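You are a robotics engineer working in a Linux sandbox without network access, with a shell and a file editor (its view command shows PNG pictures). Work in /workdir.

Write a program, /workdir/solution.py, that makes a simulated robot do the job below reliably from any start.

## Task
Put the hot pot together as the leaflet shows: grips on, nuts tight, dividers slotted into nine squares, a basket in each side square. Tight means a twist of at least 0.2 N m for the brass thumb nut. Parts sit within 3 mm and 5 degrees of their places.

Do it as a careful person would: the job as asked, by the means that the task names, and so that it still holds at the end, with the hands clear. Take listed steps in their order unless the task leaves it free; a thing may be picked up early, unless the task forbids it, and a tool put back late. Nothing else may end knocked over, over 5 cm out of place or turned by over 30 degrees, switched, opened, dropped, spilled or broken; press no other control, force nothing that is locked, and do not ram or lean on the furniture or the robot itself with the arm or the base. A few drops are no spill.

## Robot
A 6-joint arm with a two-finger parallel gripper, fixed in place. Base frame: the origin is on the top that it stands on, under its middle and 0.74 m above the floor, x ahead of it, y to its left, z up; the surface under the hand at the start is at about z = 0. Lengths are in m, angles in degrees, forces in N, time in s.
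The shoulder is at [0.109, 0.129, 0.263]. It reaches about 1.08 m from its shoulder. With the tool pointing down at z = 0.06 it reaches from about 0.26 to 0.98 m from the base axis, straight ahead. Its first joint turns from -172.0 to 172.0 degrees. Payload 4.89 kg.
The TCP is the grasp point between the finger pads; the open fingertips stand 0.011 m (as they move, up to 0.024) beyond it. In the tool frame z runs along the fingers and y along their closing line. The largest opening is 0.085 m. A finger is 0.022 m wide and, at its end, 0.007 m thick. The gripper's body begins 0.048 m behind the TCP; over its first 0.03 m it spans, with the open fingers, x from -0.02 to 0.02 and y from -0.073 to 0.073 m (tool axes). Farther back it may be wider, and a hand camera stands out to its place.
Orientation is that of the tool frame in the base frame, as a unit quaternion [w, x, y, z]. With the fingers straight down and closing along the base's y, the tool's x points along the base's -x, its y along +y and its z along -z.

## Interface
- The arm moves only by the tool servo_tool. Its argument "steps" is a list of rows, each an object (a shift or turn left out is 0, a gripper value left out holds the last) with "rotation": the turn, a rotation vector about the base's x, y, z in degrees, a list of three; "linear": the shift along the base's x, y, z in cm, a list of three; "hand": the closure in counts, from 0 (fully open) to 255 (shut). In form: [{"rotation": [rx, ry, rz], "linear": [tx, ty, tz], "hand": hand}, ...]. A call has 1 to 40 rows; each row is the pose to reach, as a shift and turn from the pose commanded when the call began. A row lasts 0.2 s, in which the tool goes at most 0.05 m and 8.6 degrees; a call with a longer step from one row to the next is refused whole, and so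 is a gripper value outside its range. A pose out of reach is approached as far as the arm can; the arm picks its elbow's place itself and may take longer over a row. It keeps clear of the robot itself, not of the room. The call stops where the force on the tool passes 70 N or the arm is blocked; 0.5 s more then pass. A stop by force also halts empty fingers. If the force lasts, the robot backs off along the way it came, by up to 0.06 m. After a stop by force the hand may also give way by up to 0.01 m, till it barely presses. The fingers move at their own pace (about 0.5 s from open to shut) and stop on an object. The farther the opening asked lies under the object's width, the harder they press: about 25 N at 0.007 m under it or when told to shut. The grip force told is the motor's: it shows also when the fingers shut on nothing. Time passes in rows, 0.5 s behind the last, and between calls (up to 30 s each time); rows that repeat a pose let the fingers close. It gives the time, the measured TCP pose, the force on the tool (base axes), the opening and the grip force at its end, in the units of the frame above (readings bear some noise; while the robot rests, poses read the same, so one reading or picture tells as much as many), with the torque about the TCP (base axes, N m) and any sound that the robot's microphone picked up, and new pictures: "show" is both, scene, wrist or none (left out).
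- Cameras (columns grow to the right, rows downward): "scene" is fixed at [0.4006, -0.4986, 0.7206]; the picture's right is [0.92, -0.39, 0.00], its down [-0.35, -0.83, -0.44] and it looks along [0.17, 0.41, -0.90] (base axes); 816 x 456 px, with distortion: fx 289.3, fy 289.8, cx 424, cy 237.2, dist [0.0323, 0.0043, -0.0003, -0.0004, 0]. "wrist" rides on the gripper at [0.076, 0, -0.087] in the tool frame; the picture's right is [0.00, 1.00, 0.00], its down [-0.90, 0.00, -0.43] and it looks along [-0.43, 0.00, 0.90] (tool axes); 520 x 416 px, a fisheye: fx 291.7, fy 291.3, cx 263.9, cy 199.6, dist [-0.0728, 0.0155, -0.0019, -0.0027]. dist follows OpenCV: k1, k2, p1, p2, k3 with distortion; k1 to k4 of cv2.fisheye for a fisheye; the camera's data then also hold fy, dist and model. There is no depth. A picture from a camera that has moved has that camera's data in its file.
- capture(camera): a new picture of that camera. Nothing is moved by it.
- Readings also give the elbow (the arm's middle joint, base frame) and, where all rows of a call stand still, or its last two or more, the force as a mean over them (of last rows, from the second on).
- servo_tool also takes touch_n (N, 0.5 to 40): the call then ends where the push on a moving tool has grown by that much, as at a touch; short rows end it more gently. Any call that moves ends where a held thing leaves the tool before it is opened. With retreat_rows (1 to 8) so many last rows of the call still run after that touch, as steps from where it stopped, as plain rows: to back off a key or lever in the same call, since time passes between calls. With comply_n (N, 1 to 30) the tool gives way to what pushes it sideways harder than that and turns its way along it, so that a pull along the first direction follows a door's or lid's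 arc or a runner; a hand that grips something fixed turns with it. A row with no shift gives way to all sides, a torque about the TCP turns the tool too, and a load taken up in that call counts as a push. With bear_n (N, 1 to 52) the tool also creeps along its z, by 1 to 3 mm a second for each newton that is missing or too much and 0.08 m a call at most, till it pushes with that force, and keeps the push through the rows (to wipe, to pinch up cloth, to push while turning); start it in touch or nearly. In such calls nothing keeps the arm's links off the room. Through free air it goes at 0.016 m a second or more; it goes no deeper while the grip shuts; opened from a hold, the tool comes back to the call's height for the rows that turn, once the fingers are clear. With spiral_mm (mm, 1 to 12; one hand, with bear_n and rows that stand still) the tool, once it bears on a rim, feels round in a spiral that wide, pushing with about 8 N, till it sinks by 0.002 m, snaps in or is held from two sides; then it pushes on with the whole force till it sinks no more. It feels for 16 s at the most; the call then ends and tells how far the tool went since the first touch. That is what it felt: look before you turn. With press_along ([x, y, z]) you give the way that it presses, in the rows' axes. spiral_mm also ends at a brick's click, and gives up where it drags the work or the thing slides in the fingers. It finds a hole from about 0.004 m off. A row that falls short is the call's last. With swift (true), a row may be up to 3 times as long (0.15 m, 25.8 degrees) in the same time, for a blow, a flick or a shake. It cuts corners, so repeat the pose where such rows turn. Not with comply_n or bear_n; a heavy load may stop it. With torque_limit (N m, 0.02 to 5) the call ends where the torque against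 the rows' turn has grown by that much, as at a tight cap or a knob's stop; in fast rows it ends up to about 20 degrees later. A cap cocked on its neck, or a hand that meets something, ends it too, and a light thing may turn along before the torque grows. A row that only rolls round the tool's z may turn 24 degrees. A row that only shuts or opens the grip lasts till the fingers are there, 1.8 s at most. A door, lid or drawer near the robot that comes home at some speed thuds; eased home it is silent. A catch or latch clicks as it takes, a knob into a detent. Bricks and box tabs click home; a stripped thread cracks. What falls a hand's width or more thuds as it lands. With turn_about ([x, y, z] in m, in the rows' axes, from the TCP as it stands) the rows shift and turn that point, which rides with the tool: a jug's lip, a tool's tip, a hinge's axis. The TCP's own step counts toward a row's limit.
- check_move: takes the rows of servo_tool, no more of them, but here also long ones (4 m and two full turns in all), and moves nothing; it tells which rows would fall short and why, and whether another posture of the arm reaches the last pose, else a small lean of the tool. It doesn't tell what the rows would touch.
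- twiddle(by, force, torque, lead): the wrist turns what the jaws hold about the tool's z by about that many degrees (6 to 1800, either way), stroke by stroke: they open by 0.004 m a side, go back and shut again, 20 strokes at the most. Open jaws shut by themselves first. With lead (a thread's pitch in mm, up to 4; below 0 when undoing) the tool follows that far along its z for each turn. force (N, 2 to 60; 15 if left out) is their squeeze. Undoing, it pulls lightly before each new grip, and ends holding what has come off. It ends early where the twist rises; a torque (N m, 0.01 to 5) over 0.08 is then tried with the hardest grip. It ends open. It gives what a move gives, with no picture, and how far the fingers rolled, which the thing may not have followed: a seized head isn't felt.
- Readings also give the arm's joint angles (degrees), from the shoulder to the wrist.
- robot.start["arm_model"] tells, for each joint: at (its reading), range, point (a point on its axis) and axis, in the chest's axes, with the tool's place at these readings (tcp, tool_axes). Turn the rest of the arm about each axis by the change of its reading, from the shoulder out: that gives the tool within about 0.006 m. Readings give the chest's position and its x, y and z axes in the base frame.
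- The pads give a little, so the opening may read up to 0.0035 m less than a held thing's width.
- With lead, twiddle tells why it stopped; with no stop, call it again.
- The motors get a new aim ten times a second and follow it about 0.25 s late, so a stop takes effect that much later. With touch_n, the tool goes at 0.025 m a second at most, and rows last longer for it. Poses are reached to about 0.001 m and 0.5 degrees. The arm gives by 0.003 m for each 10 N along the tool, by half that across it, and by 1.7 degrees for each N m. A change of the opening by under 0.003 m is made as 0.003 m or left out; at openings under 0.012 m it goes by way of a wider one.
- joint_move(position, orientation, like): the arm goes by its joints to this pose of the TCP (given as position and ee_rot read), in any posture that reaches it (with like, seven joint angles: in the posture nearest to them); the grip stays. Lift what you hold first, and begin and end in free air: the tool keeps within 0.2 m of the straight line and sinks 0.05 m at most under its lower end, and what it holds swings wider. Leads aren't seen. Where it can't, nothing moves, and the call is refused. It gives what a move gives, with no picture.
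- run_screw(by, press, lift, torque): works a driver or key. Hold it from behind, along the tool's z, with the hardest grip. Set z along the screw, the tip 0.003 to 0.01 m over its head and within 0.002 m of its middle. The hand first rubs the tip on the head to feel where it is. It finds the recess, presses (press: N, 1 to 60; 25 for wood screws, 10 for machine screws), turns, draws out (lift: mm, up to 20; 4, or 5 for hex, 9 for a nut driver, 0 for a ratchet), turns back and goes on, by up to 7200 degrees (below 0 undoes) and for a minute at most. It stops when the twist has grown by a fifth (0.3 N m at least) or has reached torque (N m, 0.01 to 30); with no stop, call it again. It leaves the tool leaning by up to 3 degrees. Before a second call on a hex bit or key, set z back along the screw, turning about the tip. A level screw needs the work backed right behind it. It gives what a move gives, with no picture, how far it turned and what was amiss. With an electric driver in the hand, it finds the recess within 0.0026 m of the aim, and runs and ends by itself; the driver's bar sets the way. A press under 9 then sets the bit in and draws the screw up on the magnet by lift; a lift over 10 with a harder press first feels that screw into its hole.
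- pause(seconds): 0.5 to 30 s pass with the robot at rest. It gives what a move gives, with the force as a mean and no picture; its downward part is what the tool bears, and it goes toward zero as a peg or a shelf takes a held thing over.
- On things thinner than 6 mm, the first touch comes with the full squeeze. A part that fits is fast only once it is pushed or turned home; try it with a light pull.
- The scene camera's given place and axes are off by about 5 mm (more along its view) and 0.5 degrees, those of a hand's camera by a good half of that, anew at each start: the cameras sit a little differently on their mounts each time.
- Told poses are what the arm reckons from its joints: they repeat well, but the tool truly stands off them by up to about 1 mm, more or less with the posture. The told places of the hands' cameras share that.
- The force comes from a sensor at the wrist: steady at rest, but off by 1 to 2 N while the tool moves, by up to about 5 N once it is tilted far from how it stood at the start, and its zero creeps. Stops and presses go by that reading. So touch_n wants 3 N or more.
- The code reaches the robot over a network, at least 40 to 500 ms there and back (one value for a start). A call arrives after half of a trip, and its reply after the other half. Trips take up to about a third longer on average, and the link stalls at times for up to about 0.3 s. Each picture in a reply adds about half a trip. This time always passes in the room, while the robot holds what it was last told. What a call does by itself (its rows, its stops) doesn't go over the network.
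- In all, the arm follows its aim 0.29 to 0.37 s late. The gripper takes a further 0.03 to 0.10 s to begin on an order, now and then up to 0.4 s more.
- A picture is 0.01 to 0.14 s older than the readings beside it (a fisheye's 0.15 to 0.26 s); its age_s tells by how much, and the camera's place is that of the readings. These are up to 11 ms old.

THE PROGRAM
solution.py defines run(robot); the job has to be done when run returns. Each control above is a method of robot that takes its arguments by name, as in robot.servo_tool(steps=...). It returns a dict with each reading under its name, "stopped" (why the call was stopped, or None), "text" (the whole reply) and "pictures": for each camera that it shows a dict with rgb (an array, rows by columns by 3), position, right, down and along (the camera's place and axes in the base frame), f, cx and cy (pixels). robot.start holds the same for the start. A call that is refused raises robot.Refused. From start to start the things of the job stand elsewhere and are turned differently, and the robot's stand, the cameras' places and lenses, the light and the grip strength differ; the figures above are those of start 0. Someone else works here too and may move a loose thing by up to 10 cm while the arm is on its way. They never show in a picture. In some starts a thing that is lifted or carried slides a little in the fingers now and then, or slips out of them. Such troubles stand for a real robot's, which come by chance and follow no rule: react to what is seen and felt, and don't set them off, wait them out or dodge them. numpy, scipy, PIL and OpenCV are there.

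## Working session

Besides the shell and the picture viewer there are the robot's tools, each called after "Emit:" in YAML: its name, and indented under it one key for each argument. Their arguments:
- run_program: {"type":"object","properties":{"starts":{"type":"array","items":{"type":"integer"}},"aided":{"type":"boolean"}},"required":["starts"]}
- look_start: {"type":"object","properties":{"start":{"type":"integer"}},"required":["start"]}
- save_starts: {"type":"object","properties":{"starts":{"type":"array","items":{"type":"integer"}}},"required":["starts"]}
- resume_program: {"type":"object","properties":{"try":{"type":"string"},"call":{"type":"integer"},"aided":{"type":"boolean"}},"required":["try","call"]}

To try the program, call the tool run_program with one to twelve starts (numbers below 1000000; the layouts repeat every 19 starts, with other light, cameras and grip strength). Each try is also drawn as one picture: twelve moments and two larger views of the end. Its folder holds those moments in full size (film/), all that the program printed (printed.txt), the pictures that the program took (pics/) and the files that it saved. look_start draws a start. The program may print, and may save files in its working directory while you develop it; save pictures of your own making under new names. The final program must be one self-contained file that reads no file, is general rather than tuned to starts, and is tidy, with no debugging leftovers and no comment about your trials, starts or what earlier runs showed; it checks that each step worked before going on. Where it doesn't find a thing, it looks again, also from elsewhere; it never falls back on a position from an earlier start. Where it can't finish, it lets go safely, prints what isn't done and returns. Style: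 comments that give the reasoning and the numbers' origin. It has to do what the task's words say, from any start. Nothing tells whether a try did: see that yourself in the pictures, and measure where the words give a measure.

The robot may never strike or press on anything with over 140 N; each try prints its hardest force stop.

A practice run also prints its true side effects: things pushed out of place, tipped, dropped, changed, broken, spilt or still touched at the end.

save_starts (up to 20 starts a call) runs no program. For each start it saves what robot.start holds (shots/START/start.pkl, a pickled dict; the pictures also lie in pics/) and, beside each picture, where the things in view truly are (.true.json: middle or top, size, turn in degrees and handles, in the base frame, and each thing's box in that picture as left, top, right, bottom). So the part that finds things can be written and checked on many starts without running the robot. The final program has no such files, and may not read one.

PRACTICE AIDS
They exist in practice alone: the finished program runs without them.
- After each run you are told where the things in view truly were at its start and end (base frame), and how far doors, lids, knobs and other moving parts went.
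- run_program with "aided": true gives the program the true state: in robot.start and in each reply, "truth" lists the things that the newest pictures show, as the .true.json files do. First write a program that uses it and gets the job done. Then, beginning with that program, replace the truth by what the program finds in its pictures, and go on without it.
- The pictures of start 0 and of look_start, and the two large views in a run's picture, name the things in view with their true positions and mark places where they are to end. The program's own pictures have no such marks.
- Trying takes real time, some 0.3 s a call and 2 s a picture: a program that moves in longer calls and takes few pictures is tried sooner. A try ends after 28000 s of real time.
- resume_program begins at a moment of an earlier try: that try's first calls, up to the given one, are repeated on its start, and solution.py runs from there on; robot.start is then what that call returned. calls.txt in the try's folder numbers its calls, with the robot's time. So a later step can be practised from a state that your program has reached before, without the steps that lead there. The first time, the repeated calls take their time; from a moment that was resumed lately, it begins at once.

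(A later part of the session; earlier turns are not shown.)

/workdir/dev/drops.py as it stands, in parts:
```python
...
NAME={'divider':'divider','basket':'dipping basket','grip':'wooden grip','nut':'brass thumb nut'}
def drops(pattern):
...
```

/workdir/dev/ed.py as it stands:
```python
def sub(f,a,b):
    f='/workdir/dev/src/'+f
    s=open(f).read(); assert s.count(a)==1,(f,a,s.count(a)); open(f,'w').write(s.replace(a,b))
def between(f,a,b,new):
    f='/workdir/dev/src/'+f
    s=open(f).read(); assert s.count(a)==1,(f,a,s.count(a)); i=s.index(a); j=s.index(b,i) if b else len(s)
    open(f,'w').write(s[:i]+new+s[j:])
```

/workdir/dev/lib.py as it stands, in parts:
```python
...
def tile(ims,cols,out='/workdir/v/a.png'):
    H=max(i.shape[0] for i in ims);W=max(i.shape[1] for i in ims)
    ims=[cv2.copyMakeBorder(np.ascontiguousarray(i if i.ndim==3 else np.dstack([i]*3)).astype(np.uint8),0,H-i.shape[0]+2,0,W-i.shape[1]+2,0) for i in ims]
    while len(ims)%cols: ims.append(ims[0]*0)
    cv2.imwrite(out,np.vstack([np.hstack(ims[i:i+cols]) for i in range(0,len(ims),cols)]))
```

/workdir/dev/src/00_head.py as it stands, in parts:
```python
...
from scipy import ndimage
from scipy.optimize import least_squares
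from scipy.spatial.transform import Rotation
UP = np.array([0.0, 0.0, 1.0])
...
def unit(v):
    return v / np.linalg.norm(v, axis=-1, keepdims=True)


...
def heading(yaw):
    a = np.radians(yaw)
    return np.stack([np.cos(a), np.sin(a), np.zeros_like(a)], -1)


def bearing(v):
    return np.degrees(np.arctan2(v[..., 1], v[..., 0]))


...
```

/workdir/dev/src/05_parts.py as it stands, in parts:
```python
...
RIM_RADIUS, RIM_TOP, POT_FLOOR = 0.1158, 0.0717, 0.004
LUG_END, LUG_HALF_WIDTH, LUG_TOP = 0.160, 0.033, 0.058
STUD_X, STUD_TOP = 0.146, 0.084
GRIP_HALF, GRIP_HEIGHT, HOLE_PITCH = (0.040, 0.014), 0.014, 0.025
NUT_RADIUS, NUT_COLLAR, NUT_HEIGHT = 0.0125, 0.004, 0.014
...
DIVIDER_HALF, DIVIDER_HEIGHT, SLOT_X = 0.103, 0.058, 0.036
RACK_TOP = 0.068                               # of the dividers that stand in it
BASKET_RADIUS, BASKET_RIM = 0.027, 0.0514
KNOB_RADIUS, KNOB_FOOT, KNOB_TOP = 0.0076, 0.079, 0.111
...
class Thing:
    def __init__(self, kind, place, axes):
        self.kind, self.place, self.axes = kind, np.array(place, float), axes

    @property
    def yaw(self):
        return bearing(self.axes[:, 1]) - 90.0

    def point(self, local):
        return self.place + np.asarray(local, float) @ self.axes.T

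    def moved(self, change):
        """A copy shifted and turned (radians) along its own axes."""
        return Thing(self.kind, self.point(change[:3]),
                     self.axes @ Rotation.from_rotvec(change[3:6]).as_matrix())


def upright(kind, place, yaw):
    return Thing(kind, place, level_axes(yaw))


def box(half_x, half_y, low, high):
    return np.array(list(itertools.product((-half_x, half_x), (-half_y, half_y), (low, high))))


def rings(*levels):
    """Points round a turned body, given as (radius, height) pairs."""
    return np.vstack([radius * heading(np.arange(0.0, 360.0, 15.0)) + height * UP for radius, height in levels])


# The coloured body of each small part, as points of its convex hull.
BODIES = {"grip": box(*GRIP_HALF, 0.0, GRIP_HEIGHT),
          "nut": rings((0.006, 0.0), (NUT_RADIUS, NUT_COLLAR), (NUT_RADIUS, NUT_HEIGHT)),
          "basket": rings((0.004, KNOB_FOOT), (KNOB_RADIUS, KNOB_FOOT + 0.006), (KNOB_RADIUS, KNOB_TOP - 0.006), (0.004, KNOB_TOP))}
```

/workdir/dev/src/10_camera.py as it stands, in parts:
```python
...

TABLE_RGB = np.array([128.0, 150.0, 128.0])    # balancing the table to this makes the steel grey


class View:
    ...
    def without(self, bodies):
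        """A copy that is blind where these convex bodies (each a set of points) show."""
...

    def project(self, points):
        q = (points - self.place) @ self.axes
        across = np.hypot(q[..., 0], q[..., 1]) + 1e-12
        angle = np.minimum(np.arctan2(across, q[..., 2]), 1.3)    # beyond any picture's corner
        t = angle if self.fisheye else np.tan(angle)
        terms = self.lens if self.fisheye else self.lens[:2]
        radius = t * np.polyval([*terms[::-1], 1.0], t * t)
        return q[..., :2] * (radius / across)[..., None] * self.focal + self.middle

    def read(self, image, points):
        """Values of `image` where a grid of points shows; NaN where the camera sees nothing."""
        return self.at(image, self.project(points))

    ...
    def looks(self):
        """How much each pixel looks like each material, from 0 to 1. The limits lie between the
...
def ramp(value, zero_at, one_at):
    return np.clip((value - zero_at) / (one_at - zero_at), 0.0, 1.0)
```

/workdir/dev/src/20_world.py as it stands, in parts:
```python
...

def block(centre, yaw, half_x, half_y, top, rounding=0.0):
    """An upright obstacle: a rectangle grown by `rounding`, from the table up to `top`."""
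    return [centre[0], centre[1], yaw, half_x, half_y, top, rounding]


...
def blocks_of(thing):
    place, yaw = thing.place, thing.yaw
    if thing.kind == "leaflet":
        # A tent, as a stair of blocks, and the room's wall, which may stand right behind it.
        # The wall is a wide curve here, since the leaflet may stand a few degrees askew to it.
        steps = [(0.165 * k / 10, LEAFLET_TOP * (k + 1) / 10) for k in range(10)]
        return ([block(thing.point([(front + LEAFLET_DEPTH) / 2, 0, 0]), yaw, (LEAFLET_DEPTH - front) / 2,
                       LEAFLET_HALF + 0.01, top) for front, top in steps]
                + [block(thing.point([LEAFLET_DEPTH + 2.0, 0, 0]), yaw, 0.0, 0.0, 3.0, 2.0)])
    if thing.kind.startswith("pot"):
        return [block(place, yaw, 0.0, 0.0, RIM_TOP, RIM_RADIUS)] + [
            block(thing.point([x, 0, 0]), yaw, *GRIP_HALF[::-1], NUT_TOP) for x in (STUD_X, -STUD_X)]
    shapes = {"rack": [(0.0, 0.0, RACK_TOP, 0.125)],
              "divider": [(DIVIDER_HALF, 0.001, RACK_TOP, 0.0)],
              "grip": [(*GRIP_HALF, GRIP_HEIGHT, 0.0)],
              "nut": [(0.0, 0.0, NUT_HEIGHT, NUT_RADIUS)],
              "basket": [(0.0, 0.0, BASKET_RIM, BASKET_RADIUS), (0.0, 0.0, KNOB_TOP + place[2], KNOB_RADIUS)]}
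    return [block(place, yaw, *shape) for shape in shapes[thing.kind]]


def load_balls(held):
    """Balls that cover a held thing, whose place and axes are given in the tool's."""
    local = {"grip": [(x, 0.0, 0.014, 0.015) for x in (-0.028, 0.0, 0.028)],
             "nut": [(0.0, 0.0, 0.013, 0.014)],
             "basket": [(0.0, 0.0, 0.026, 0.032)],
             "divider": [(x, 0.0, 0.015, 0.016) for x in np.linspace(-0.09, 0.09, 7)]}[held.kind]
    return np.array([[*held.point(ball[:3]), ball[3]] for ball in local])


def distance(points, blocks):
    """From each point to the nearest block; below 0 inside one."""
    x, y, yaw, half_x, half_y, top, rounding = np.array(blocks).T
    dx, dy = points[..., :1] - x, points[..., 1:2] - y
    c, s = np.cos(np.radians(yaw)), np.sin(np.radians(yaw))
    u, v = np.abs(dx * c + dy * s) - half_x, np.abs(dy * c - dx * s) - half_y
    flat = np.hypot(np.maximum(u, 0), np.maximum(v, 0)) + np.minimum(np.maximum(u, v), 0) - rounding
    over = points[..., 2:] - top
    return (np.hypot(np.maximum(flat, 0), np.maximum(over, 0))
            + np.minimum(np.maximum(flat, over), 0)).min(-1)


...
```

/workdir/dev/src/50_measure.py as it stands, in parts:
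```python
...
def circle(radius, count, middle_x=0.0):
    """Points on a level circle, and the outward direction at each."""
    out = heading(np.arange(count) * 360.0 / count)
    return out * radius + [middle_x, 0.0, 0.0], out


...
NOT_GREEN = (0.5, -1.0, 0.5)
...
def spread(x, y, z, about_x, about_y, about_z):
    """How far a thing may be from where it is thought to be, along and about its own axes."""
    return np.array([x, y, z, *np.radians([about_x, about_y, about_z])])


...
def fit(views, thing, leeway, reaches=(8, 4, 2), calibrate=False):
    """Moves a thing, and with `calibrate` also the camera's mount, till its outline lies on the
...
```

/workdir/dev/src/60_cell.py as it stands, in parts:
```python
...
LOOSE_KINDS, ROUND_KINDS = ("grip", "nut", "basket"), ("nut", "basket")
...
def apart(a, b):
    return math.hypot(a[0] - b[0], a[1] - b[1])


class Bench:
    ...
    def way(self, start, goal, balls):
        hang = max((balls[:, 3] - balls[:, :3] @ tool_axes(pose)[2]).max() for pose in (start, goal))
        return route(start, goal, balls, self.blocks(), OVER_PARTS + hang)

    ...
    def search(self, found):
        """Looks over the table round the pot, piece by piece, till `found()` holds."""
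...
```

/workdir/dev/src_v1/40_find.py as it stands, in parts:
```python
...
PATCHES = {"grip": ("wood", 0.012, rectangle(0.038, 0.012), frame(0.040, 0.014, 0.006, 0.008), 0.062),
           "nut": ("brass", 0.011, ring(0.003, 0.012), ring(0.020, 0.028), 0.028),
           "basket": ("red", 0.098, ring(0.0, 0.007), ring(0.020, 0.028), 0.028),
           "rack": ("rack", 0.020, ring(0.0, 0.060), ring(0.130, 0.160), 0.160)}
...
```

View /workdir/v/a.png

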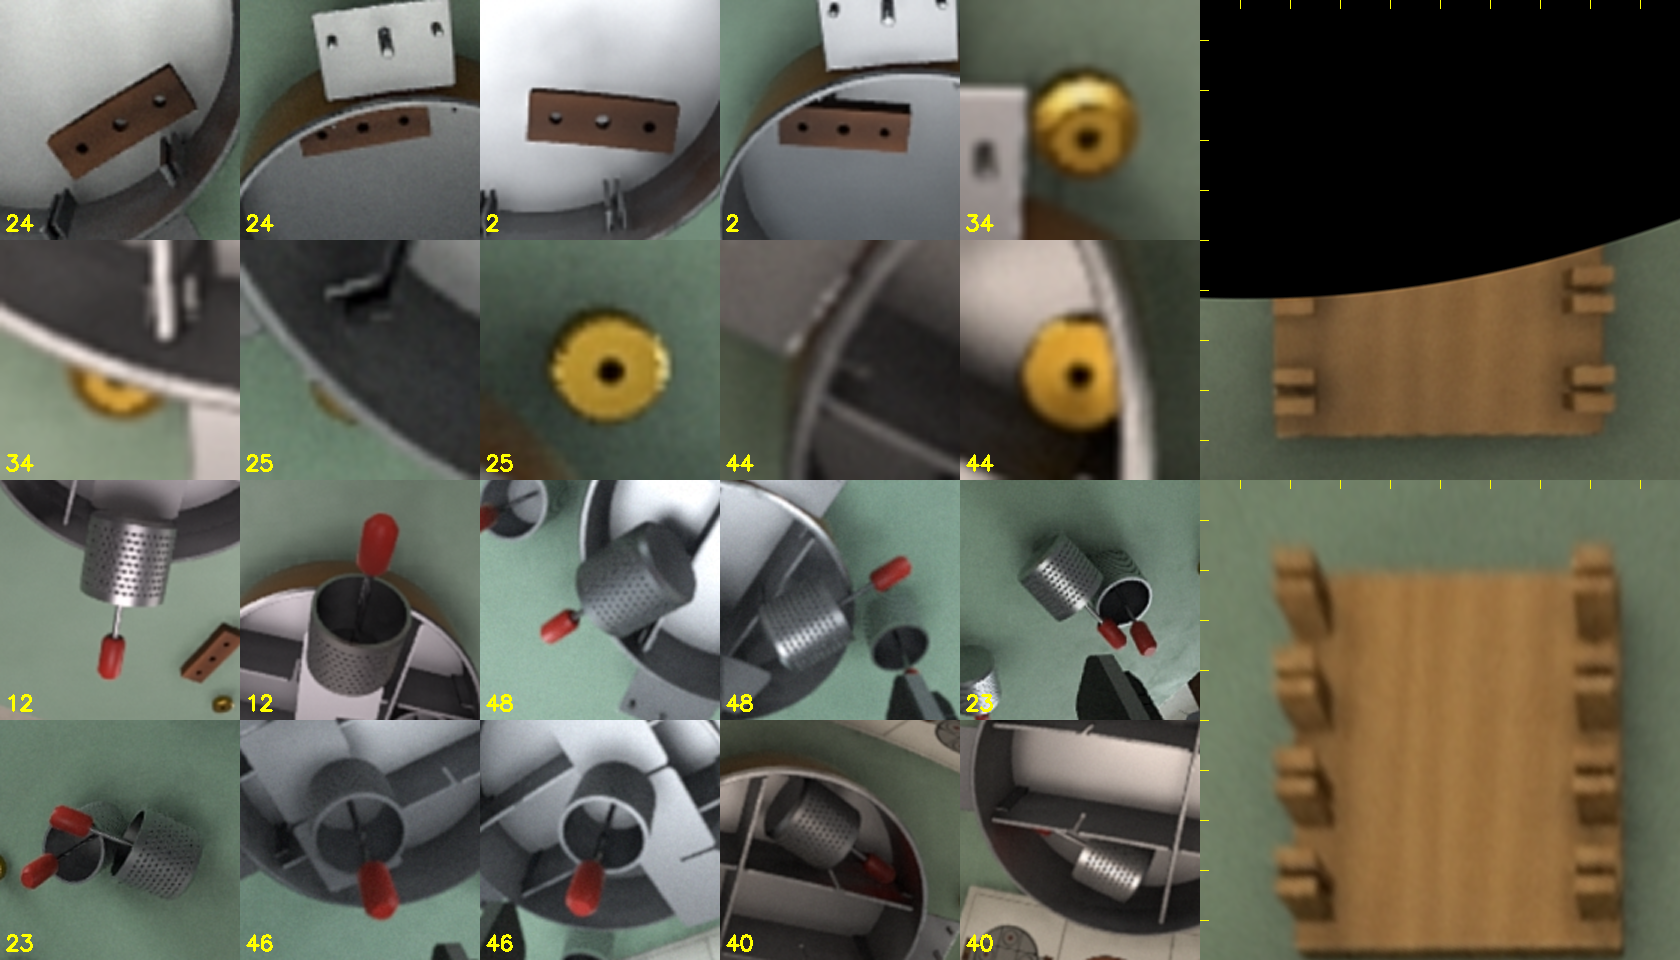

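```bash
cd /workdir; python3 - <<'E'
exec(open('dev/ed.py').read())
between('10_camera.py','    def project(self, points):','    def read(self','''    def radius_at(self, angle):
        t = angle if self.fisheye else np.tan(angle)
        terms = self.lens if self.fisheye else self.lens[:2]
        return t * np.polyval([*terms[::-1], 1.0], t * t)

    def project(self, points):
        q = (points - self.place) @ self.axes
        across = np.hypot(q[..., 0], q[..., 1]) + 1e-12
        radius = self.radius_at(np.minimum(np.arctan2(across, q[..., 2]), WIDEST))
        return q[..., :2] * (radius / across)[..., None] * self.focal + self.middle

    def rays(self, pixels):
        flat = (pixels - self.middle) / self.focal + 1e-12
        angles = np.linspace(0.0, WIDEST, 200)
        angle = np.interp(np.linalg.norm(flat, axis=-1, keepdims=True), self.radius_at(angles), angles)
        return np.concatenate([unit(flat) * np.sin(angle), np.cos(angle)], -1) @ self.axes.T

''')
sub('10_camera.py','makes the steel grey\n','makes the steel grey\nWIDEST = 1.3                                   # radians off the axis, beyond any picture\'s corner\n')
sub('20_world.py','''def block(centre, yaw, half_x, half_y, top, rounding=0.0):
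    """An upright obstacle: a rectangle grown by `rounding`, from the table up to `top`."""
    return [centre[0], centre[1], yaw, half_x, half_y, top, rounding]
''','''def block(centre, yaw, half_x, half_y, top, rounding=0.0, bottom=-1.0):
    """An upright obstacle: a rectangle grown by `rounding`, from `bottom` up to `top`."""
    return [centre[0], centre[1], yaw, half_x, half_y, top, rounding, bottom]
''')
sub('20_world.py','x, y, yaw, half_x, half_y, top, rounding = np','x, y, yaw, half_x, half_y, top, rounding, bottom = np')
sub('20_world.py','over = points[..., 2:] - top','over = np.maximum(points[..., 2:] - top, bottom - points[..., 2:])')
between('20_world.py','    shapes = {"rack"','def load_balls','''    foot = place[2]
    shapes = {"rack": [(0.0, 0.0, RACK_TOP, 0.125)],
              "divider": [(DIVIDER_HALF, 0.001, foot + DIVIDER_HEIGHT, 0.0)],
              "grip": [(*GRIP_HALF, foot + GRIP_HEIGHT, 0.0, foot)],
              "nut": [(0.0, 0.0, foot + NUT_HEIGHT, NUT_RADIUS, foot)],
              "basket": [(0.0, 0.0, foot + BASKET_RIM, BASKET_RADIUS), (0.0, 0.0, foot + KNOB_TOP, KNOB_RADIUS)]}
    return [block(place, yaw, *shape) for shape in shapes[thing.kind]]


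def details_of(thing):
    """The bare pot and the bare rack piece by piece, for reaching into them."""
    def both(x, y, *shape):
        return [block(thing.point([side * x, y, 0.0]), thing.yaw, *shape) for side in (1, -1)]

    if thing.kind == "rack":
        posts = [b for y in RACK_SLOTS for b in both(0.06, y, 0.008, 0.009, RACK_POSTS)]
        return [block(thing.place, thing.yaw, 0.07, 0.08, RACK_TOP - DIVIDER_HEIGHT), *posts]
    wall = [block(thing.point((RIM_RADIUS - 0.0035) * heading(turn)), thing.yaw + turn, 0.0033, 0.01, RIM_TOP)
            for turn in np.arange(0.0, 360.0, 10.0)]
    guides = [b for y in (SLOT_X, -SLOT_X) for b in both(0.098, y, 0.007, 0.004, 0.06)]
    lugs = both(LUG_END - 0.023, 0.0, 0.023, LUG_HALF_WIDTH, LUG_TOP, 0.0, LUG_TOP - 0.004)
    studs = both(STUD_X, 0.0, 0.0, 0.0, STUD_TOP, 0.003, LUG_TOP)
    return [block(thing.place, 0.0, 0.0, 0.0, POT_FLOOR, 0.11), *wall, *guides, *lugs, *studs]


''')
sub('05_parts.py','RACK_TOP = 0.068                               # of the dividers that stand in it\n','RACK_TOP, RACK_POSTS = 0.068, 0.028            # the tops of its dividers and of its posts\nRACK_SLOTS = (-0.06, -0.02, 0.02, 0.06)\n')
between('05_parts.py','# The coloured body',None,'''# The coloured body of each small part, as points of its convex hull.
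BODIES = {"grip": box(*GRIP_HALF, 0.0, GRIP_HEIGHT),
          "nut": rings((0.007, 0.0), (NUT_RADIUS, NUT_COLLAR), (NUT_RADIUS, NUT_HEIGHT)),
          "basket": rings((0.004, KNOB_FOOT), (KNOB_RADIUS, KNOB_FOOT + 0.006),
                          (KNOB_RADIUS, KNOB_TOP - 0.006), (0.004, KNOB_TOP))}
CUP = rings((BASKET_RADIUS, 0.0), (BASKET_RADIUS, BASKET_RIM))

# Points all over each part, and the height of the middle about which it is turned over.
SKINS = {"grip": sheet(*GRIP_HALF, GRIP_HEIGHT), "nut": BODIES["nut"],
         "basket": np.vstack([BODIES["basket"], CUP, rings((BASKET_RADIUS, BASKET_RIM / 2))]),
         "divider": sheet(DIVIDER_HALF, 0.0, DIVIDER_HEIGHT)}
MIDDLES = {"grip": GRIP_HEIGHT / 2, "nut": (NUT_COLLAR + NUT_HEIGHT) / 2, "basket": (KNOB_FOOT + KNOB_TOP) / 2,
           "divider": DIVIDER_HEIGHT / 2}


def centred(kind, middle, axes):
    return Thing(kind, middle - MIDDLES[kind] * axes[:, 2], axes)


''')
sub('05_parts.py','def rings(','''def sheet(half_x, half_y, height):
    """Points about a centimetre apart on the two long sides of a box."""
    along, up = np.linspace(-half_x, half_x, round(200 * half_x) + 1), np.linspace(0, height, round(100 * height) + 1)
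    return np.array(list(itertools.product(along, {-half_y, half_y}, up)))


def rings(''')
sub('05_parts.py','''    def point(self, local):''','''    @property
    def tilt(self):
        return math.degrees(math.acos(np.clip(self.axes[2, 2], -1.0, 1.0)))

    @property
    def middle(self):
        return self.point([0.0, 0.0, MIDDLES[self.kind]])

    @property
    def skin(self):
        return self.point(SKINS[self.kind])

    def point(self, local):''')
sub('05_parts.py','''from_rotvec(change[3:6]).as_matrix())
''','''from_rotvec(change[3:6]).as_matrix())

    def nudged(self, change):
        """A copy shifted along its own axes and turned (radians) about its middle."""
        moved = self.moved(change)
        return centred(self.kind, self.middle + moved.place - self.place, moved.axes)

    def flipped(self):
        return self.nudged(np.array([0.0, 0.0, 0.0, math.pi, 0.0, 0.0]))
''')
E
cat > dev/src/55_fallen.py <<'E'
# ---------------------------------------------------------------------------------- fallen parts
# A part that has slipped out of the fingers may lie anywhere and any way up.

TABLE = [block((0.0, 0.0), 0.0, 0.0, 0.0, 0.0, 5.0)]
COMPASS = heading(np.arange(0.0, 360.0, 22.5))[:, :2]


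def in_sight(points, eye, blocks):
    """Whether nothing of these obstacles hides each point; the last 8 mm don't count."""
    steps = np.arange(0.008, 0.12, 0.002)[:, None, None]
    return (distance(points + steps * unit(eye - points), blocks) > 0).all(0)


def patches(view, kind):
    """The pixels of each patch that has this kind's colour."""
    mask = (view.looks[PATCHES[kind][0]] > 0.5) & view.free
    labels, _ = ndimage.label(ndimage.binary_closing(mask, iterations=2))
    found = [np.transpose(pixels[::-1]) for pixels in ndimage.value_indices(labels, ignore_value=0).values()]
    return [pixels for pixels in found if len(pixels) > 25]


def crossings(views, kind):
    """Points at which the lines of sight to such patches in two pictures meet."""
    sights = [[(view.place, view.rays(pixels.mean(0))) for pixels in patches(view, kind)] for view in views]
    points = []
    for first, second in itertools.combinations(sights, 2):
        for (a, ray_a), (b, ray_b) in itertools.product(first, second):
            s, t = np.linalg.lstsq(np.column_stack([ray_a, -ray_b]), b - a, rcond=None)[0]
            on_a, on_b = a + s * ray_a, b + t * ray_b
            if np.linalg.norm(on_a - on_b) < 0.015 and -0.01 < on_a[2] < 0.19 and min(s, t) > 0.1:
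                points.append((on_a + on_b) / 2)
    return [p for k, p in enumerate(points) if all(np.linalg.norm(p - q) > 0.012 for q in points[:k])]


def cup_shows(views, basket):
    """How speckled the pictures are where a basket's perforated cup would be."""
    x, y, z = np.meshgrid(*[np.linspace(-0.016, 0.016, 5)] * 3)
    points = basket.point(np.stack([x, y, z + BASKET_RIM / 2], -1).reshape(25, 5, 3))
    greys = [np.log(view.rgb[..., 1] + 10.0) for view in views]
    specks = [view.read(cv2.blur(np.abs(grey - cv2.medianBlur(grey, 5)), (5, 5)), points)
              for view, grey in zip(views, greys)]
    return np.median(np.nan_to_num(specks), axis=(1, 2)).mean()


def fit_body(views, kind, middle, blocks):
    """Turns and shifts a part's coloured body till, in each picture, it reaches as far every way
    as the patch near `middle` does. Returns the part and the share of those reaches that fit."""
    size = np.linalg.norm(BODIES[kind] - MIDDLES[kind] * UP, axis=1).max()
    seen = []
    for view in views:
        spot, reach = view.project(middle), view.focal[0] * size / np.linalg.norm(middle - view.place)
        near = [(np.linalg.norm(pixels - spot, axis=1).min(), pixels) for pixels in patches(view, kind)]
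        gap, pixels = min(near, key=lambda pair: pair[0], default=(math.inf, None))
        if gap < reach:
            pixels = pixels[np.linalg.norm(pixels - spot, axis=1) < 2 * reach]
            seen.append((view, (pixels @ COMPASS.T).max(0) + 0.3))
    if len(seen) < 2:
        return None, 0.0

    def misses(part):
        body = part.point(BODIES[kind])
        return np.concatenate([(view.project(body) @ COMPASS.T).max(0) - reaches for view, reaches in seen])

    def costs(part, soft):
        # A patch is often too small, being partly hidden or in deep shade, but seldom too large.
        miss = misses(part) / soft
        return np.sign(miss) * np.sqrt(np.log1p(miss ** 2)) * np.where(miss < 0, 1.6, 1.0)

    def settled(part):
        for soft in (4.0, 1.0):
            scale = spread(0.001, 0.001, 0.001, 3.0, 3.0, 0.0 if kind in ROUND_KINDS else 3.0)
            step = least_squares(lambda x: np.append(costs(part.nudged(x * scale), soft), 0.02 * x), np.zeros(6),
                                 max_nfev=20).x
            part = part.nudged(step * scale)
        return part

    def badness(part):
        # It has to rest on something, within the 1.5 mm that the fit is good to.
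        slack = {"basket": 0.008, "grip": 0.003, "nut": 0.0015}[kind]
        resting = distance(part.skin, blocks + TABLE).min() / slack
        shows = 400.0 * cup_shows(views, part) if kind == "basket" else 0.0
        return (costs(part, 1.0) ** 2).sum() / len(seen) + 3.0 * math.log1p(resting ** 2) - shows

    turns = Rotation.from_euler("ZYX", list(itertools.product(range(0, 180, 30), (0, 45, -45), (0, 45, -45, 90))),
                                degrees=True).as_matrix()
    starts = sorted((centred(kind, middle, axes) for axes in turns), key=lambda part: (costs(part, 4.0) ** 2).sum())
    fits = [settled(part) for part in starts[:3] + [centred(kind, middle, np.eye(3))]]
    best = min(fits, key=lambda part: (costs(part, 1.0) ** 2).sum())
    part = min((best, settled(best.flipped())), key=badness)
    note('body', part, part.tilt, badness(best), badness(settled(best.flipped())), len(seen))  #DBG
    return part, (np.abs(misses(part)) < 1.5).sum() / (len(COMPASS) * max(3, len(seen)))


class Edges:
    """Where several pictures show edges, by their direction. A divider mirrors what is round it,
    so it has no colour to be known by."""
    BINS = 12

    def __init__(self, views, known):
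        self.views, self.maps = views, []
        for view in views:
            image = np.log(cv2.GaussianBlur(view.rgb, (0, 0), 0.8) + 20.0)
            image = np.stack([image.mean(-1), 2.0 * image @ np.float32(NOT_GREEN)], -1)
            slope_y, slope_x = np.gradient(image, axis=(0, 1))
            blind = cv2.dilate((~view.free).astype(np.uint8), np.ones((5, 5), np.uint8))
            for divider in known:
                rim = view.project(divider.point(DIVIDER_RIM[0])).round().astype(np.int32)
                cv2.polylines(blind, [rim], True, 1, 5)
            maps = []
            for c, s, _ in heading(np.arange(self.BINS) * 180.0 / self.BINS):
                clean = np.abs(slope_y * c - slope_x * s) - 1.5 * np.abs(slope_x * c + slope_y * s)
                strength = np.sqrt(ramp(clean.max(-1), 0.005, 0.09)) * (blind == 0)
                maps.append(cv2.GaussianBlur(strength.astype(np.float32), (0, 0), 0.8))
            self.maps.append(np.array(maps))

    def along(self, points, directions, exact=False):
        """How plainly, in the mean over the pictures, an edge runs through each point that way."""
        total = 0.0
        for view, maps in zip(self.views, self.maps):
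            pixels = view.project(points)
            turn = bearing(view.project(points + 0.001 * directions) - pixels)
            index = [np.round(turn * self.BINS / 180.0) % self.BINS, pixels[..., 1], pixels[..., 0]]
            total = total + ndimage.map_coordinates(maps, index, order=int(exact))
        return total / len(self.views)

    def score(self, divider):
        return self.along(divider.point(DIVIDER_RIM[0]), DIVIDER_RIM[1] @ divider.axes.T, exact=True).mean()

    def strokes(self, view):
        """The lines of sight to both ends of each straight piece of edge in a picture."""
        images = (view.rgb.mean(-1) * 1.2, 128.0 + 3.0 * view.rgb @ NOT_GREEN)
        found = [cv2.createLineSegmentDetector().detect(np.clip(image, 0, 255).astype(np.uint8))[0] for image in images]
        ends = np.vstack([np.zeros((0, 1, 4)), *(lines for lines in found if lines is not None)]).reshape(-1, 2, 2)
        return view.rays(ends[np.linalg.norm(ends[:, 0] - ends[:, 1], axis=1) > 22])

    def lines(self, spot, reach):
        """The plainest straight edges in space near a spot, as (middle, direction). The plane
        through a stroke in one picture cuts that through a stroke in another."""
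        middles, directions = [], []
        for (a, rays_a), (b, rays_b) in itertools.permutations([(v.place, self.strokes(v)) for v in self.views], 2):
            normals = unit(np.cross(rays_b[:, 0], rays_b[:, 1]))
            facing = np.einsum("iek,jk->ije", rays_a, normals) + 1e-9
            ends = a + rays_a[:, None] * ((normals @ (b - a))[None, :, None] / facing)[..., None]
            middle, direction = ends.mean(2), unit(ends[:, :, 1] - ends[:, :, 0])
            sight = unit(middle - b)
            inside = np.einsum("ijk,jk->ij", sight, unit(rays_b.sum(1))) > (rays_b[:, 0] * rays_b[:, 1]).sum(1)
            good = (inside & (np.abs(direction[..., 2]) < 0.65) & (np.abs(middle[..., 2] - 0.06) < 0.07)
                    & (np.linalg.norm((middle - spot)[..., :2], axis=-1) < reach))
            middles.append(middle[good])
            directions.append(direction[good])
        middles, directions = np.vstack(middles), np.vstack(directions)
        steps = np.linspace(-0.06, 0.06, 13)[:, None, None]
        scores = self.along(middles + steps * directions, directions).mean(0)
        lines = []
        while len(lines) < 40 and scores.max(initial=0.0) > 0.15:
            middle, direction = middles[scores.argmax()], directions[scores.argmax()]
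            lines.append((middle, direction))
            scores[(np.linalg.norm(np.cross(middles - middle, direction), axis=1) < 0.005)
                   & (np.abs(directions @ direction) > 0.998)] = 0.0
        return lines

    def plate_on(self, middle, direction):
        """The divider that fits best with one of its long edges on this line."""
        side = unit(np.cross(UP, direction))
        c, s, _ = heading(np.arange(0.0, 360.0, 2.0)).T
        ups = c[:, None] * side + s[:, None] * np.cross(direction, side)
        ups = ups[middle[2] + DIVIDER_HEIGHT * ups[:, 2] > -0.006]
        steps = np.linspace(-0.07, 0.07, 15)[:, None, None]
        up = ups[self.along(middle + DIVIDER_HEIGHT * ups + steps * direction, direction).mean(0).argmax()]
        axes = np.column_stack([direction, np.cross(up, direction), up])
        places = middle + np.arange(-0.1, 0.1, 0.0015)[:, None] * direction
        scores = self.along(places[:, None] + DIVIDER_RIM[0] @ axes.T, DIVIDER_RIM[1] @ axes.T).mean(1)
        return Thing("divider", places[scores.argmax()], axes)

    def settled(self, divider):
        scale = spread(0.002, 0.002, 0.002, 3.0, 1.0, 1.0)
        step = minimize(lambda x: -self.score(divider.nudged(x * scale)), np.zeros(6), method="Nelder-Mead",
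                        options={"initial_simplex": np.vstack([np.zeros(6), np.eye(6)]), "xatol": 0.05, "maxfev": 250}).x
        return divider.nudged(step * scale)

    def slots(self, divider):
        """How plainly slots show in a divider's upper half."""
        points = np.array(list(itertools.product(np.add.outer([SLOT_X, -SLOT_X], [-0.0014, 0.0014]).ravel(), [0.0],
                                                 np.linspace(0.034, 0.054, 8))))
        return self.along(divider.point(points), divider.axes[:, 2], exact=True).mean()


def divider_rim():
    """Points round a divider, short of its chamfers, and the edge's direction at each."""
    x, z = DIVIDER_HALF, DIVIDER_HEIGHT
    edges = [((0.005 - x, 0, 0), (x - 0.005, 0, 0), 24), ((x, 0, 0.005), (x, 0, z - 0.005), 10),
             ((x - 0.005, 0, z), (0.005 - x, 0, z), 24), ((-x, 0, z - 0.005), (-x, 0, 0.005), 10)]
    return (np.vstack([np.linspace(a, b, count) for a, b, count in edges]),
            np.vstack([np.tile(unit(np.subtract(b, a)), (count, 1)) for a, b, count in edges]))


DIVIDER_RIM = divider_rim()


def fit_plate(views, spot, reach, known, blocks):
    """The divider near a spot that is none of the known ones, with its slots towards its own z,
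    and how plainly it shows."""
    edges = Edges(views, known)

    def worth(divider):
        sunk = np.clip(-distance(divider.skin, blocks + TABLE) - 0.003, 0.0, 0.005).mean()
        return edges.score(divider) - 100.0 * sunk

    rough = sorted((edges.plate_on(*line) for line in edges.lines(spot, reach)), key=worth)[-5:]
    if not rough:
        return None, 0.0
    best = max((edges.settled(divider) for divider in rough), key=worth)
    note('plate', best, best.tilt, [worth(d) for d in rough], worth(best), edges.slots(best), edges.slots(best.flipped()))  #DBG
    return max((best, best.flipped()), key=edges.slots), worth(best)


E
sed -i 's/^from scipy.optimize import least_squares/from scipy.optimize import least_squares, minimize/' dev/src/00_head.py; cat dev/lib.py | head -20
cat > dev/t_fallen.py <<'E'
exec(open('/workdir/dev/drops.py').read().split("if __name__")[0])
def note(*a): NOTES.append(a)
NOTES=[]
def world(d):
    r=d['run']; T={}
    for n in r.png:
        if n<=max(d['ns']):
            for t in r.by[n][3].get('truth',[]):
                if t['name'] in('hot pot','divider rack'): T[t['name']]=t
    L=open(f'/workdir/runs/{r.run}/log.txt').read()
    x,y,_,yaw=map(float,re.search(r'calib pot\[([-\d.]+),([-\d.]+),([-\d.]+) yaw ([-\d.]+)',L).groups())
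    pot=upright('pot',[x/1e3,y/1e3,0],yaw); t=T['divider rack']; rack=upright('rack',t['centre'][:2]+[0],t['yaw']+90)
    known={k:[] for k in NAME}
    for n in d['ns']:
        for t in r.by[n][3]['truth']:
            for k,name in NAME.items():
                if t['name']==name and t['centre']!=d['true']['centre'] and apart(t['centre'],d['true']['centre'])>0.004 and t['tilt']<3 and not any(apart(t['centre'],o.place)<0.004 for o in known[k]):
                    known[k].append(upright(k,t['centre'][:2]+[t['foot_top_z'][0]],t['yaw']))
    blocks=details_of(pot)+details_of(rack)+[b for k in known for o in known[k] for b in blocks_of(o)]
    return pot,rack,known,blocks
def draw(r,n,part,h=110):
    v=r.view(n); im=cv2.imread(r.png[n]); im=cv2.copyMakeBorder(im,300,300,300,300,0)
    pts=part.point(np.vstack([DIVIDER_RIM[0],[[s*SLOT_X,0,0.064] for s in(1,-1)]])) if part.kind=='divider' else part.skin
    for u in v.project(pts): cv2.circle(im,tuple((u+300).round().astype(int)),1,(0,255,255),-1)
    u=(v.project(part.middle)+300).astype(int).clip(h,700)
    return cv2.resize(im[u[1]-h:u[1]+h,u[0]-h:u[0]+h],(220,220))
if __name__=='__main__':
    D=drops(sys.argv[1]); ims=[]
    for i,d in enumerate(D):
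        if d['kind'] not in sys.argv[2:] or not d['true']: continue
        r=d['run']; views=[r.view(n) for n in d['ns']]; pot,rack,known,blocks=world(d); t0=time.time(); NOTES.clear(); kind=d['kind']; t=d['true']
        if kind=='divider':
            part,q=fit_plate(views,d['stop'],0.25,known[kind],blocks); c=part.middle
            print(i,((c-t['centre'])*1e3).round(0),'tilt',round(part.tilt),t['tilt'],'q',round(q,2),np.round(NOTES[-1][3],2),np.round(NOTES[-1][5:],2),round(time.time()-t0,1))
            ims+=[draw(r,n,part) for n in d['ns']]
        else:
            views=[v.without([o.point(BODIES[kind]) for o in known[kind]]) for v in views]
            C=[p for p in crossings(views,kind) if apart(p,d['stop'])<0.35]
            F=[(fit_body(views,kind,p,blocks),NOTES[-1] if NOTES else None) for p in C]; F.sort(key=lambda f:-f[0][1])
            if not F or F[0][0][0] is None: print(i,kind,'none'); continue
            (part,q),nt=F[0]; c=part.point([0,0,{'nut':.007,'grip':.007,'basket':.055}[kind]])
            print(i,kind,((c-t['centre'])*1e3).round(0),'tilt',round(part.tilt),t['tilt'],'q',np.round([f[0][1] for f in F][:4],2),len(F),np.round(nt[3:],1),round(time.time()-t0,1))
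    if ims: tile(ims,8)
E
python3 dev/t_fallen.py '021_*' divider
```

```text
import glob,json,pickle,os,re,time,sys
for f in sorted(glob.glob('/workdir/dev/src/[0-8][0-9]_*.py')): exec(compile(open(f).read(),f,'exec'))
np.set_printoptions(precision=4,suppress=True,linewidth=200)
def pic_of(png):
    d=json.load(open(png[:-4]+'.json')); d['rgb']=cv2.imread(png)[:,:,::-1].copy(); return d
def view_of(png,opening=0.085,mount=np.zeros(6)): return View(pic_of(png),opening,mount)
def pics(run,cam='wrist'): return sorted(glob.glob(f'/workdir/runs/{run}/pics/*_{cam}.png'))
def truth(start):
    out={}
    for f in glob.glob(f'/workdir/shots/{start%19}/pics/*.true.json'):
        for t in json.load(open(f))['things']:
            l=out.setdefault(t['name'],[])
            if not any(np.hypot(t['centre'][0]-u[0],t['centre'][1]-u[1])<0.01 for u in l): l.append([*t['centre'],t['yaw'],t['tilt']])
    return out
def tile(ims,cols,out='/workdir/v/a.png'):
    H=max(i.shape[0] for i in ims);W=max(i.shape[1] for i in ims)
    ims=[cv2.copyMakeBorder(np.ascontiguousarray(i if i.ndim==3 else np.dstack([i]*3)).astype(np.uint8),0,H-i.shape[0]+2,0,W-i.shape[1]+2,0) for i in ims]
    while len(ims)%cols: ims.append(ims[0]*0)
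    cv2.imwrite(out,np.vstack([np.hstack(ims[i:i+cols]) for i in range(0,len(ims),cols)]))
4 [-0. -0. -1.] tilt 20 19 q 0.62 [0.47 0.48 0.49 0.57 0.59] [0.07 0.37] 1.4
10 [-0.  1.  1.] tilt 90 90 q 0.71 [0.41 0.44 0.5  0.51 0.7 ] [0.73 0.  ] 1.2
16 [ 1. -0.  1.] tilt 90 90 q 0.77 [0.53 0.62 0.65 0.75 0.76] [0.66 0.  ] 1.2
21 [ 83. -89.   5.] tilt 178 5 q 0.68 [0.59 0.59 0.59 0.6  0.63] [0.4  0.22] 1.2
26 [-1.  0.  0.] tilt 102 101 q 0.78 [0.65 0.68 0.7  0.74 0.76] [0.02 0.78] 1.2
35 [ 27. -72. -11.] tilt 177 8 q 0.65 [0.52 0.55 0.59 0.59 0.63] [0.51 0.48] 1.2
39 [ 1. -1.  0.] tilt 166 169 q 0.68 [0.56 0.57 0.58 0.62 0.63] [0.48 0.47] 1.3
45 [-1. -0.  1.] tilt 88 88 q 0.68 [0.42 0.43 0.43 0.61 0.66] [0.79 0.01] 1.2
```

```bash
cd /workdir; python3 - <<'E'
exec(open('dev/ed.py').read())
between('55_fallen.py','    def along(self, points','    def score(self','''    def along(self, points, directions, exact=False, weights=None):
        """How plainly, in the mean over the pictures, an edge runs through each point that way."""
        values = []
        for view, maps in zip(self.views, self.maps):
            pixels = view.project(points)
            turn = bearing(view.project(points + 0.001 * directions) - pixels)
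            index = [np.round(turn * self.BINS / 180.0) % self.BINS, pixels[..., 1], pixels[..., 0]]
            values.append(ndimage.map_coordinates(maps, index, order=int(exact)))
        return np.average(values, 0, weights)

''')
between('55_fallen.py','    def slots(self','def divider_rim','''    def slots(self, divider):
        """How plainly slots show in a divider's upper half, by the pictures that see its faces."""
        weights = [(unit(view.place - divider.middle) @ divider.axes[:, 1]) ** 4 + 1e-6 for view in self.views]

        def edges_at(*offsets):
            points = itertools.product(np.add.outer([SLOT_X, -SLOT_X], offsets).ravel(), [0.0], np.linspace(0.034, 0.054, 8))
            return self.along(divider.point(list(points)), divider.axes[:, 2], True, weights).mean()

        return edges_at(-0.0014, 0.0014) - edges_at(-0.009, 0.009)


''')
E
sed -i "s/and t\['tilt'\]<3 and/and min(t['tilt'],180-t['tilt'])<7 and/" dev/t_fallen.py; python3 dev/t_fallen.py '021_*' divider grip nut basket
```

```text
0 basket [-1. -3.  8.] tilt 102 90 q [0.88] 1 [13.1 -9.6  3. ] 0.2
1 basket [-1. -3. -1.] tilt 3 0 q [0.94 0.58] 2 [ 0.4 21.5  4. ] 0.5
2 grip [-0. -1. -2.] tilt 178 0 q [0.48 0.44 0.44 0.38] 8 [25.8 25.8  4. ] 1.5
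3 nut [-1. -2.  6.] tilt 124 0 q [0.7] 1 [19.  17.9  4. ] 0.3
4 [-0. -0. -1.] tilt 20 19 q 0.62 [0.47 0.48 0.49 0.57 0.59] [0.   0.46] 1.3
5 basket [ 1. -2.  9.] tilt 103 90 q [0.89] 1 [-5.5 12.5  4. ] 0.3
6 basket [192. -49. -17.] tilt 106 0 q [0.92 0.89 0.27] 3 [13.4  1.8  3. ] 0.6
7 basket [-2. -1.  7.] tilt 99 90 q [0.78] 1 [12.9 -9.4  4. ] 0.3
8 grip [ 3. -3. -1.] tilt 138 0 q [0.47 0.42 0.39 0.38] 61 [30.8 30.7  4. ] 12.1
9 nut [-0. -0.  4.] tilt 152 0 q [0.84 0.84] 2 [16.8 15.   4. ] 0.4
10 [-0.  1.  1.] tilt 90 90 q 0.61 [0.37 0.41 0.41 0.44 0.61] [0.57 0.  ] 1.3
11 basket [ 4. -2.  2.] tilt 7 0 q [0.64] 1 [20.3 40.8  4. ] 0.3
12 basket [2. 1. 2.] tilt 69 66 q [0.8] 1 [-11.6  18.9   4. ] 0.3
13 basket [ 0.  1. -1.] tilt 0 0 q [0.98] 1 [-2.9 16.6  4. ] 0.2
14 grip [-2.  0. -1.] tilt 11 0 q [0.62 0.17] 2 [26.6 26.6  4. ] 0.4
15 nut [ 2. -2. -1.] tilt 97 90 q [0.41] 1 [51.7 51.5  4. ] 0.3
16 [ 1. -0.  1.] tilt 90 90 q 0.77 [0.53 0.62 0.65 0.75 0.76] [0.65 0.  ] 1.2
17 basket [-2. -4. -1.] tilt 5 0 q [0.95] 1 [ 2.1 19.9  4. ] 0.2
18 basket [ 1. -1.  8.] tilt 101 90 q [0.92] 1 [-11.   11.1   4. ] 0.2
19 basket [315. -45. -21.] tilt 103 0 q [1.  0.7] 2 [ 2.7 12.3  3. ] 0.5
20 nut [0. 1. 5.] tilt 143 0 q [0.97] 1 [13.5 13.4  4. ] 0.2
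21 [-1.  3. -2.] tilt 2 5 q 0.58 [0.52 0.53 0.53 0.55 0.55] [0.03 0.29] 1.2
22 basket [ 1. -1.  7.] tilt 99 90 q [0.92] 1 [-17.4   7.6   4. ] 0.2
23 basket [2. 2. 2.] tilt 70 66 q [0.89 0.83 0.31 0.23] 4 [-26.1   8.9   4. ] 0.8
24 grip [ 0.  1. -3.] tilt 178 180 q [0.55 0.5  0.5  0.44] 32 [27.1 27.1  4. ] 5.9
25 nut [-0.  0.  4.] tilt 28 0 q [0.75 0.29] 2 [26.7 27.4  3. ] 0.4
26 [-1.  0.  0.] tilt 102 101 q 0.75 [0.59 0.62 0.71 0.72 0.74] [0.77 0.  ] 1.2
27 basket [ 2. -0.  6.] tilt 101 90 q [0.54] 1 [ 0.3 12.1  2. ] 0.2
28 basket [-2. -4.  0.] tilt 5 0 q [0.88] 1 [11.9 24.9  4. ] 0.3
31 basket [-3. -0. -1.] tilt 3 0 q [0.92 0.21 0.19] 3 [-3.7 13.5  4. ] 0.6
32 basket [ 1. -0. -0.] tilt 2 0 q [0.94] 1 [-4.5 12.7  4. ] 0.2
33 basket [ 0. -1.  9.] tilt 102 90 q [0.88] 1 [-7.7 11.7  4. ] 0.2
34 nut [0. 0. 1.] tilt 169 180 q [0.83 0.81 0.27] 3 [24.2 19.2  3. ] 0.5
35 [-1.  2. -1.] tilt 8 8 q 0.61 [0.47 0.48 0.49 0.5  0.59] [-0.    0.46] 1.2
36 basket [-2.  2.  7.] tilt 99 90 q [0.78] 1 [-5.2 18.1  4. ] 0.3
37 basket [-2.  2.  1.] tilt 3 0 q [0.94] 1 [ 6.1 29.5  4. ] 0.2
38 grip [-3.  1. -1.] tilt 137 0 q [0.52 0.48 0.45 0.44] 70 [41.5 41.5  4. ] 14.6
39 [ 1. -1.  0.] tilt 166 169 q 0.68 [0.55 0.56 0.57 0.58 0.63] [ 0.25 -0.02] 1.3
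40 basket [-10.  -6.  -0.] tilt 47 91 q [0.4  0.36] 2 [100.5 108.9   3. ] 0.6
41 basket [32. 40. -2.] tilt 42 0 q [0.83 0.79 0.6  0.42] 7 [ 0.3 20.1  3. ] 1.5
42 basket [  29. -187.   -8.] tilt 38 0 q [0.85 0.64 0.47 0.41] 7 [ 1.8 18.6  3. ] 1.9
43 grip [-1.  1.  0.] tilt 136 0 q [0.56 0.42 0.4  0.38] 12 [25. 25.  4.] 2.2
44 nut [ 3.  1. 12.] tilt 123 0 q [0.4  0.27] 2 [72.7 70.5  3. ] 0.4
45 [-1. -0.  1.] tilt 88 88 q 0.68 [0.42 0.43 0.43 0.61 0.66] [0.78 0.  ] 1.3
46 basket [-0. -3. -1.] tilt 4 3 q [0.72] 1 [22.8 45.2  4. ] 0.3
47 basket [-3. -5. -0.] tilt 6 0 q [0.91] 1 [-0.9 13.   4. ] 0.2
48 basket [-2. -3. 10.] tilt 114 100 q [0.83] 1 [ 6.7 -4.6  4. ] 0.3
49 grip [-3. -4. -1.] tilt 68 114 q [0.61 0.42 0.38 0.35] 26 [30.2 30.2  4. ] 4.6
50 nut [-1.  0.  5.] tilt 154 0 q [0.97] 1 [9.1 7.6 4. ] 0.2
```

```bash
cd /workdir; python3 - <<'E'
exec(open('/workdir/dev/t_fallen.py').read().split("if __name__=='__main__':\n    D=drops(sys.argv[1]); ims")[0])
D=drops('021_*'); ims=[]
for i,h in ((8,50),(38,50),(24,50),(43,50),(20,22),(9,22),(50,22),(3,22),(5,26),(33,26),(13,26),(17,26)):
    d=D[i]; c=np.array(d['true']['centre'])
    for n in d['ns'][0:2]:
        v=d['run'].view(n); m=v.looks[PATCHES[d['kind']][0]]
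        u=v.project(c)
        if d['kind']=='basket':
            P=patches(v,'basket'); u=min((p.mean(0) for p in P),key=lambda p:np.linalg.norm(p-u)) if P else u
        u=u.astype(int)+200
        cut=lambda a: cv2.resize(cv2.copyMakeBorder(a,200,200,200,200,0)[u[1]-h:u[1]+h,u[0]-h:u[0]+h],(200,200),interpolation=cv2.INTER_CUBIC)
        im=cut(np.clip(v.rgb[...,::-1]*1.3,0,255).astype(np.uint8)); cs,_=cv2.findContours((cut(m)>0.5).astype(np.uint8),cv2.RETR_LIST,cv2.CHAIN_APPROX_NONE)
        cv2.drawContours(im,cs,-1,(255,255,0),1); cv2.putText(im,str(i),(5,195),0,0.6,(0,255,255),2); ims.append(im)
tile(ims,8)
E
```

```text
(no output)
```

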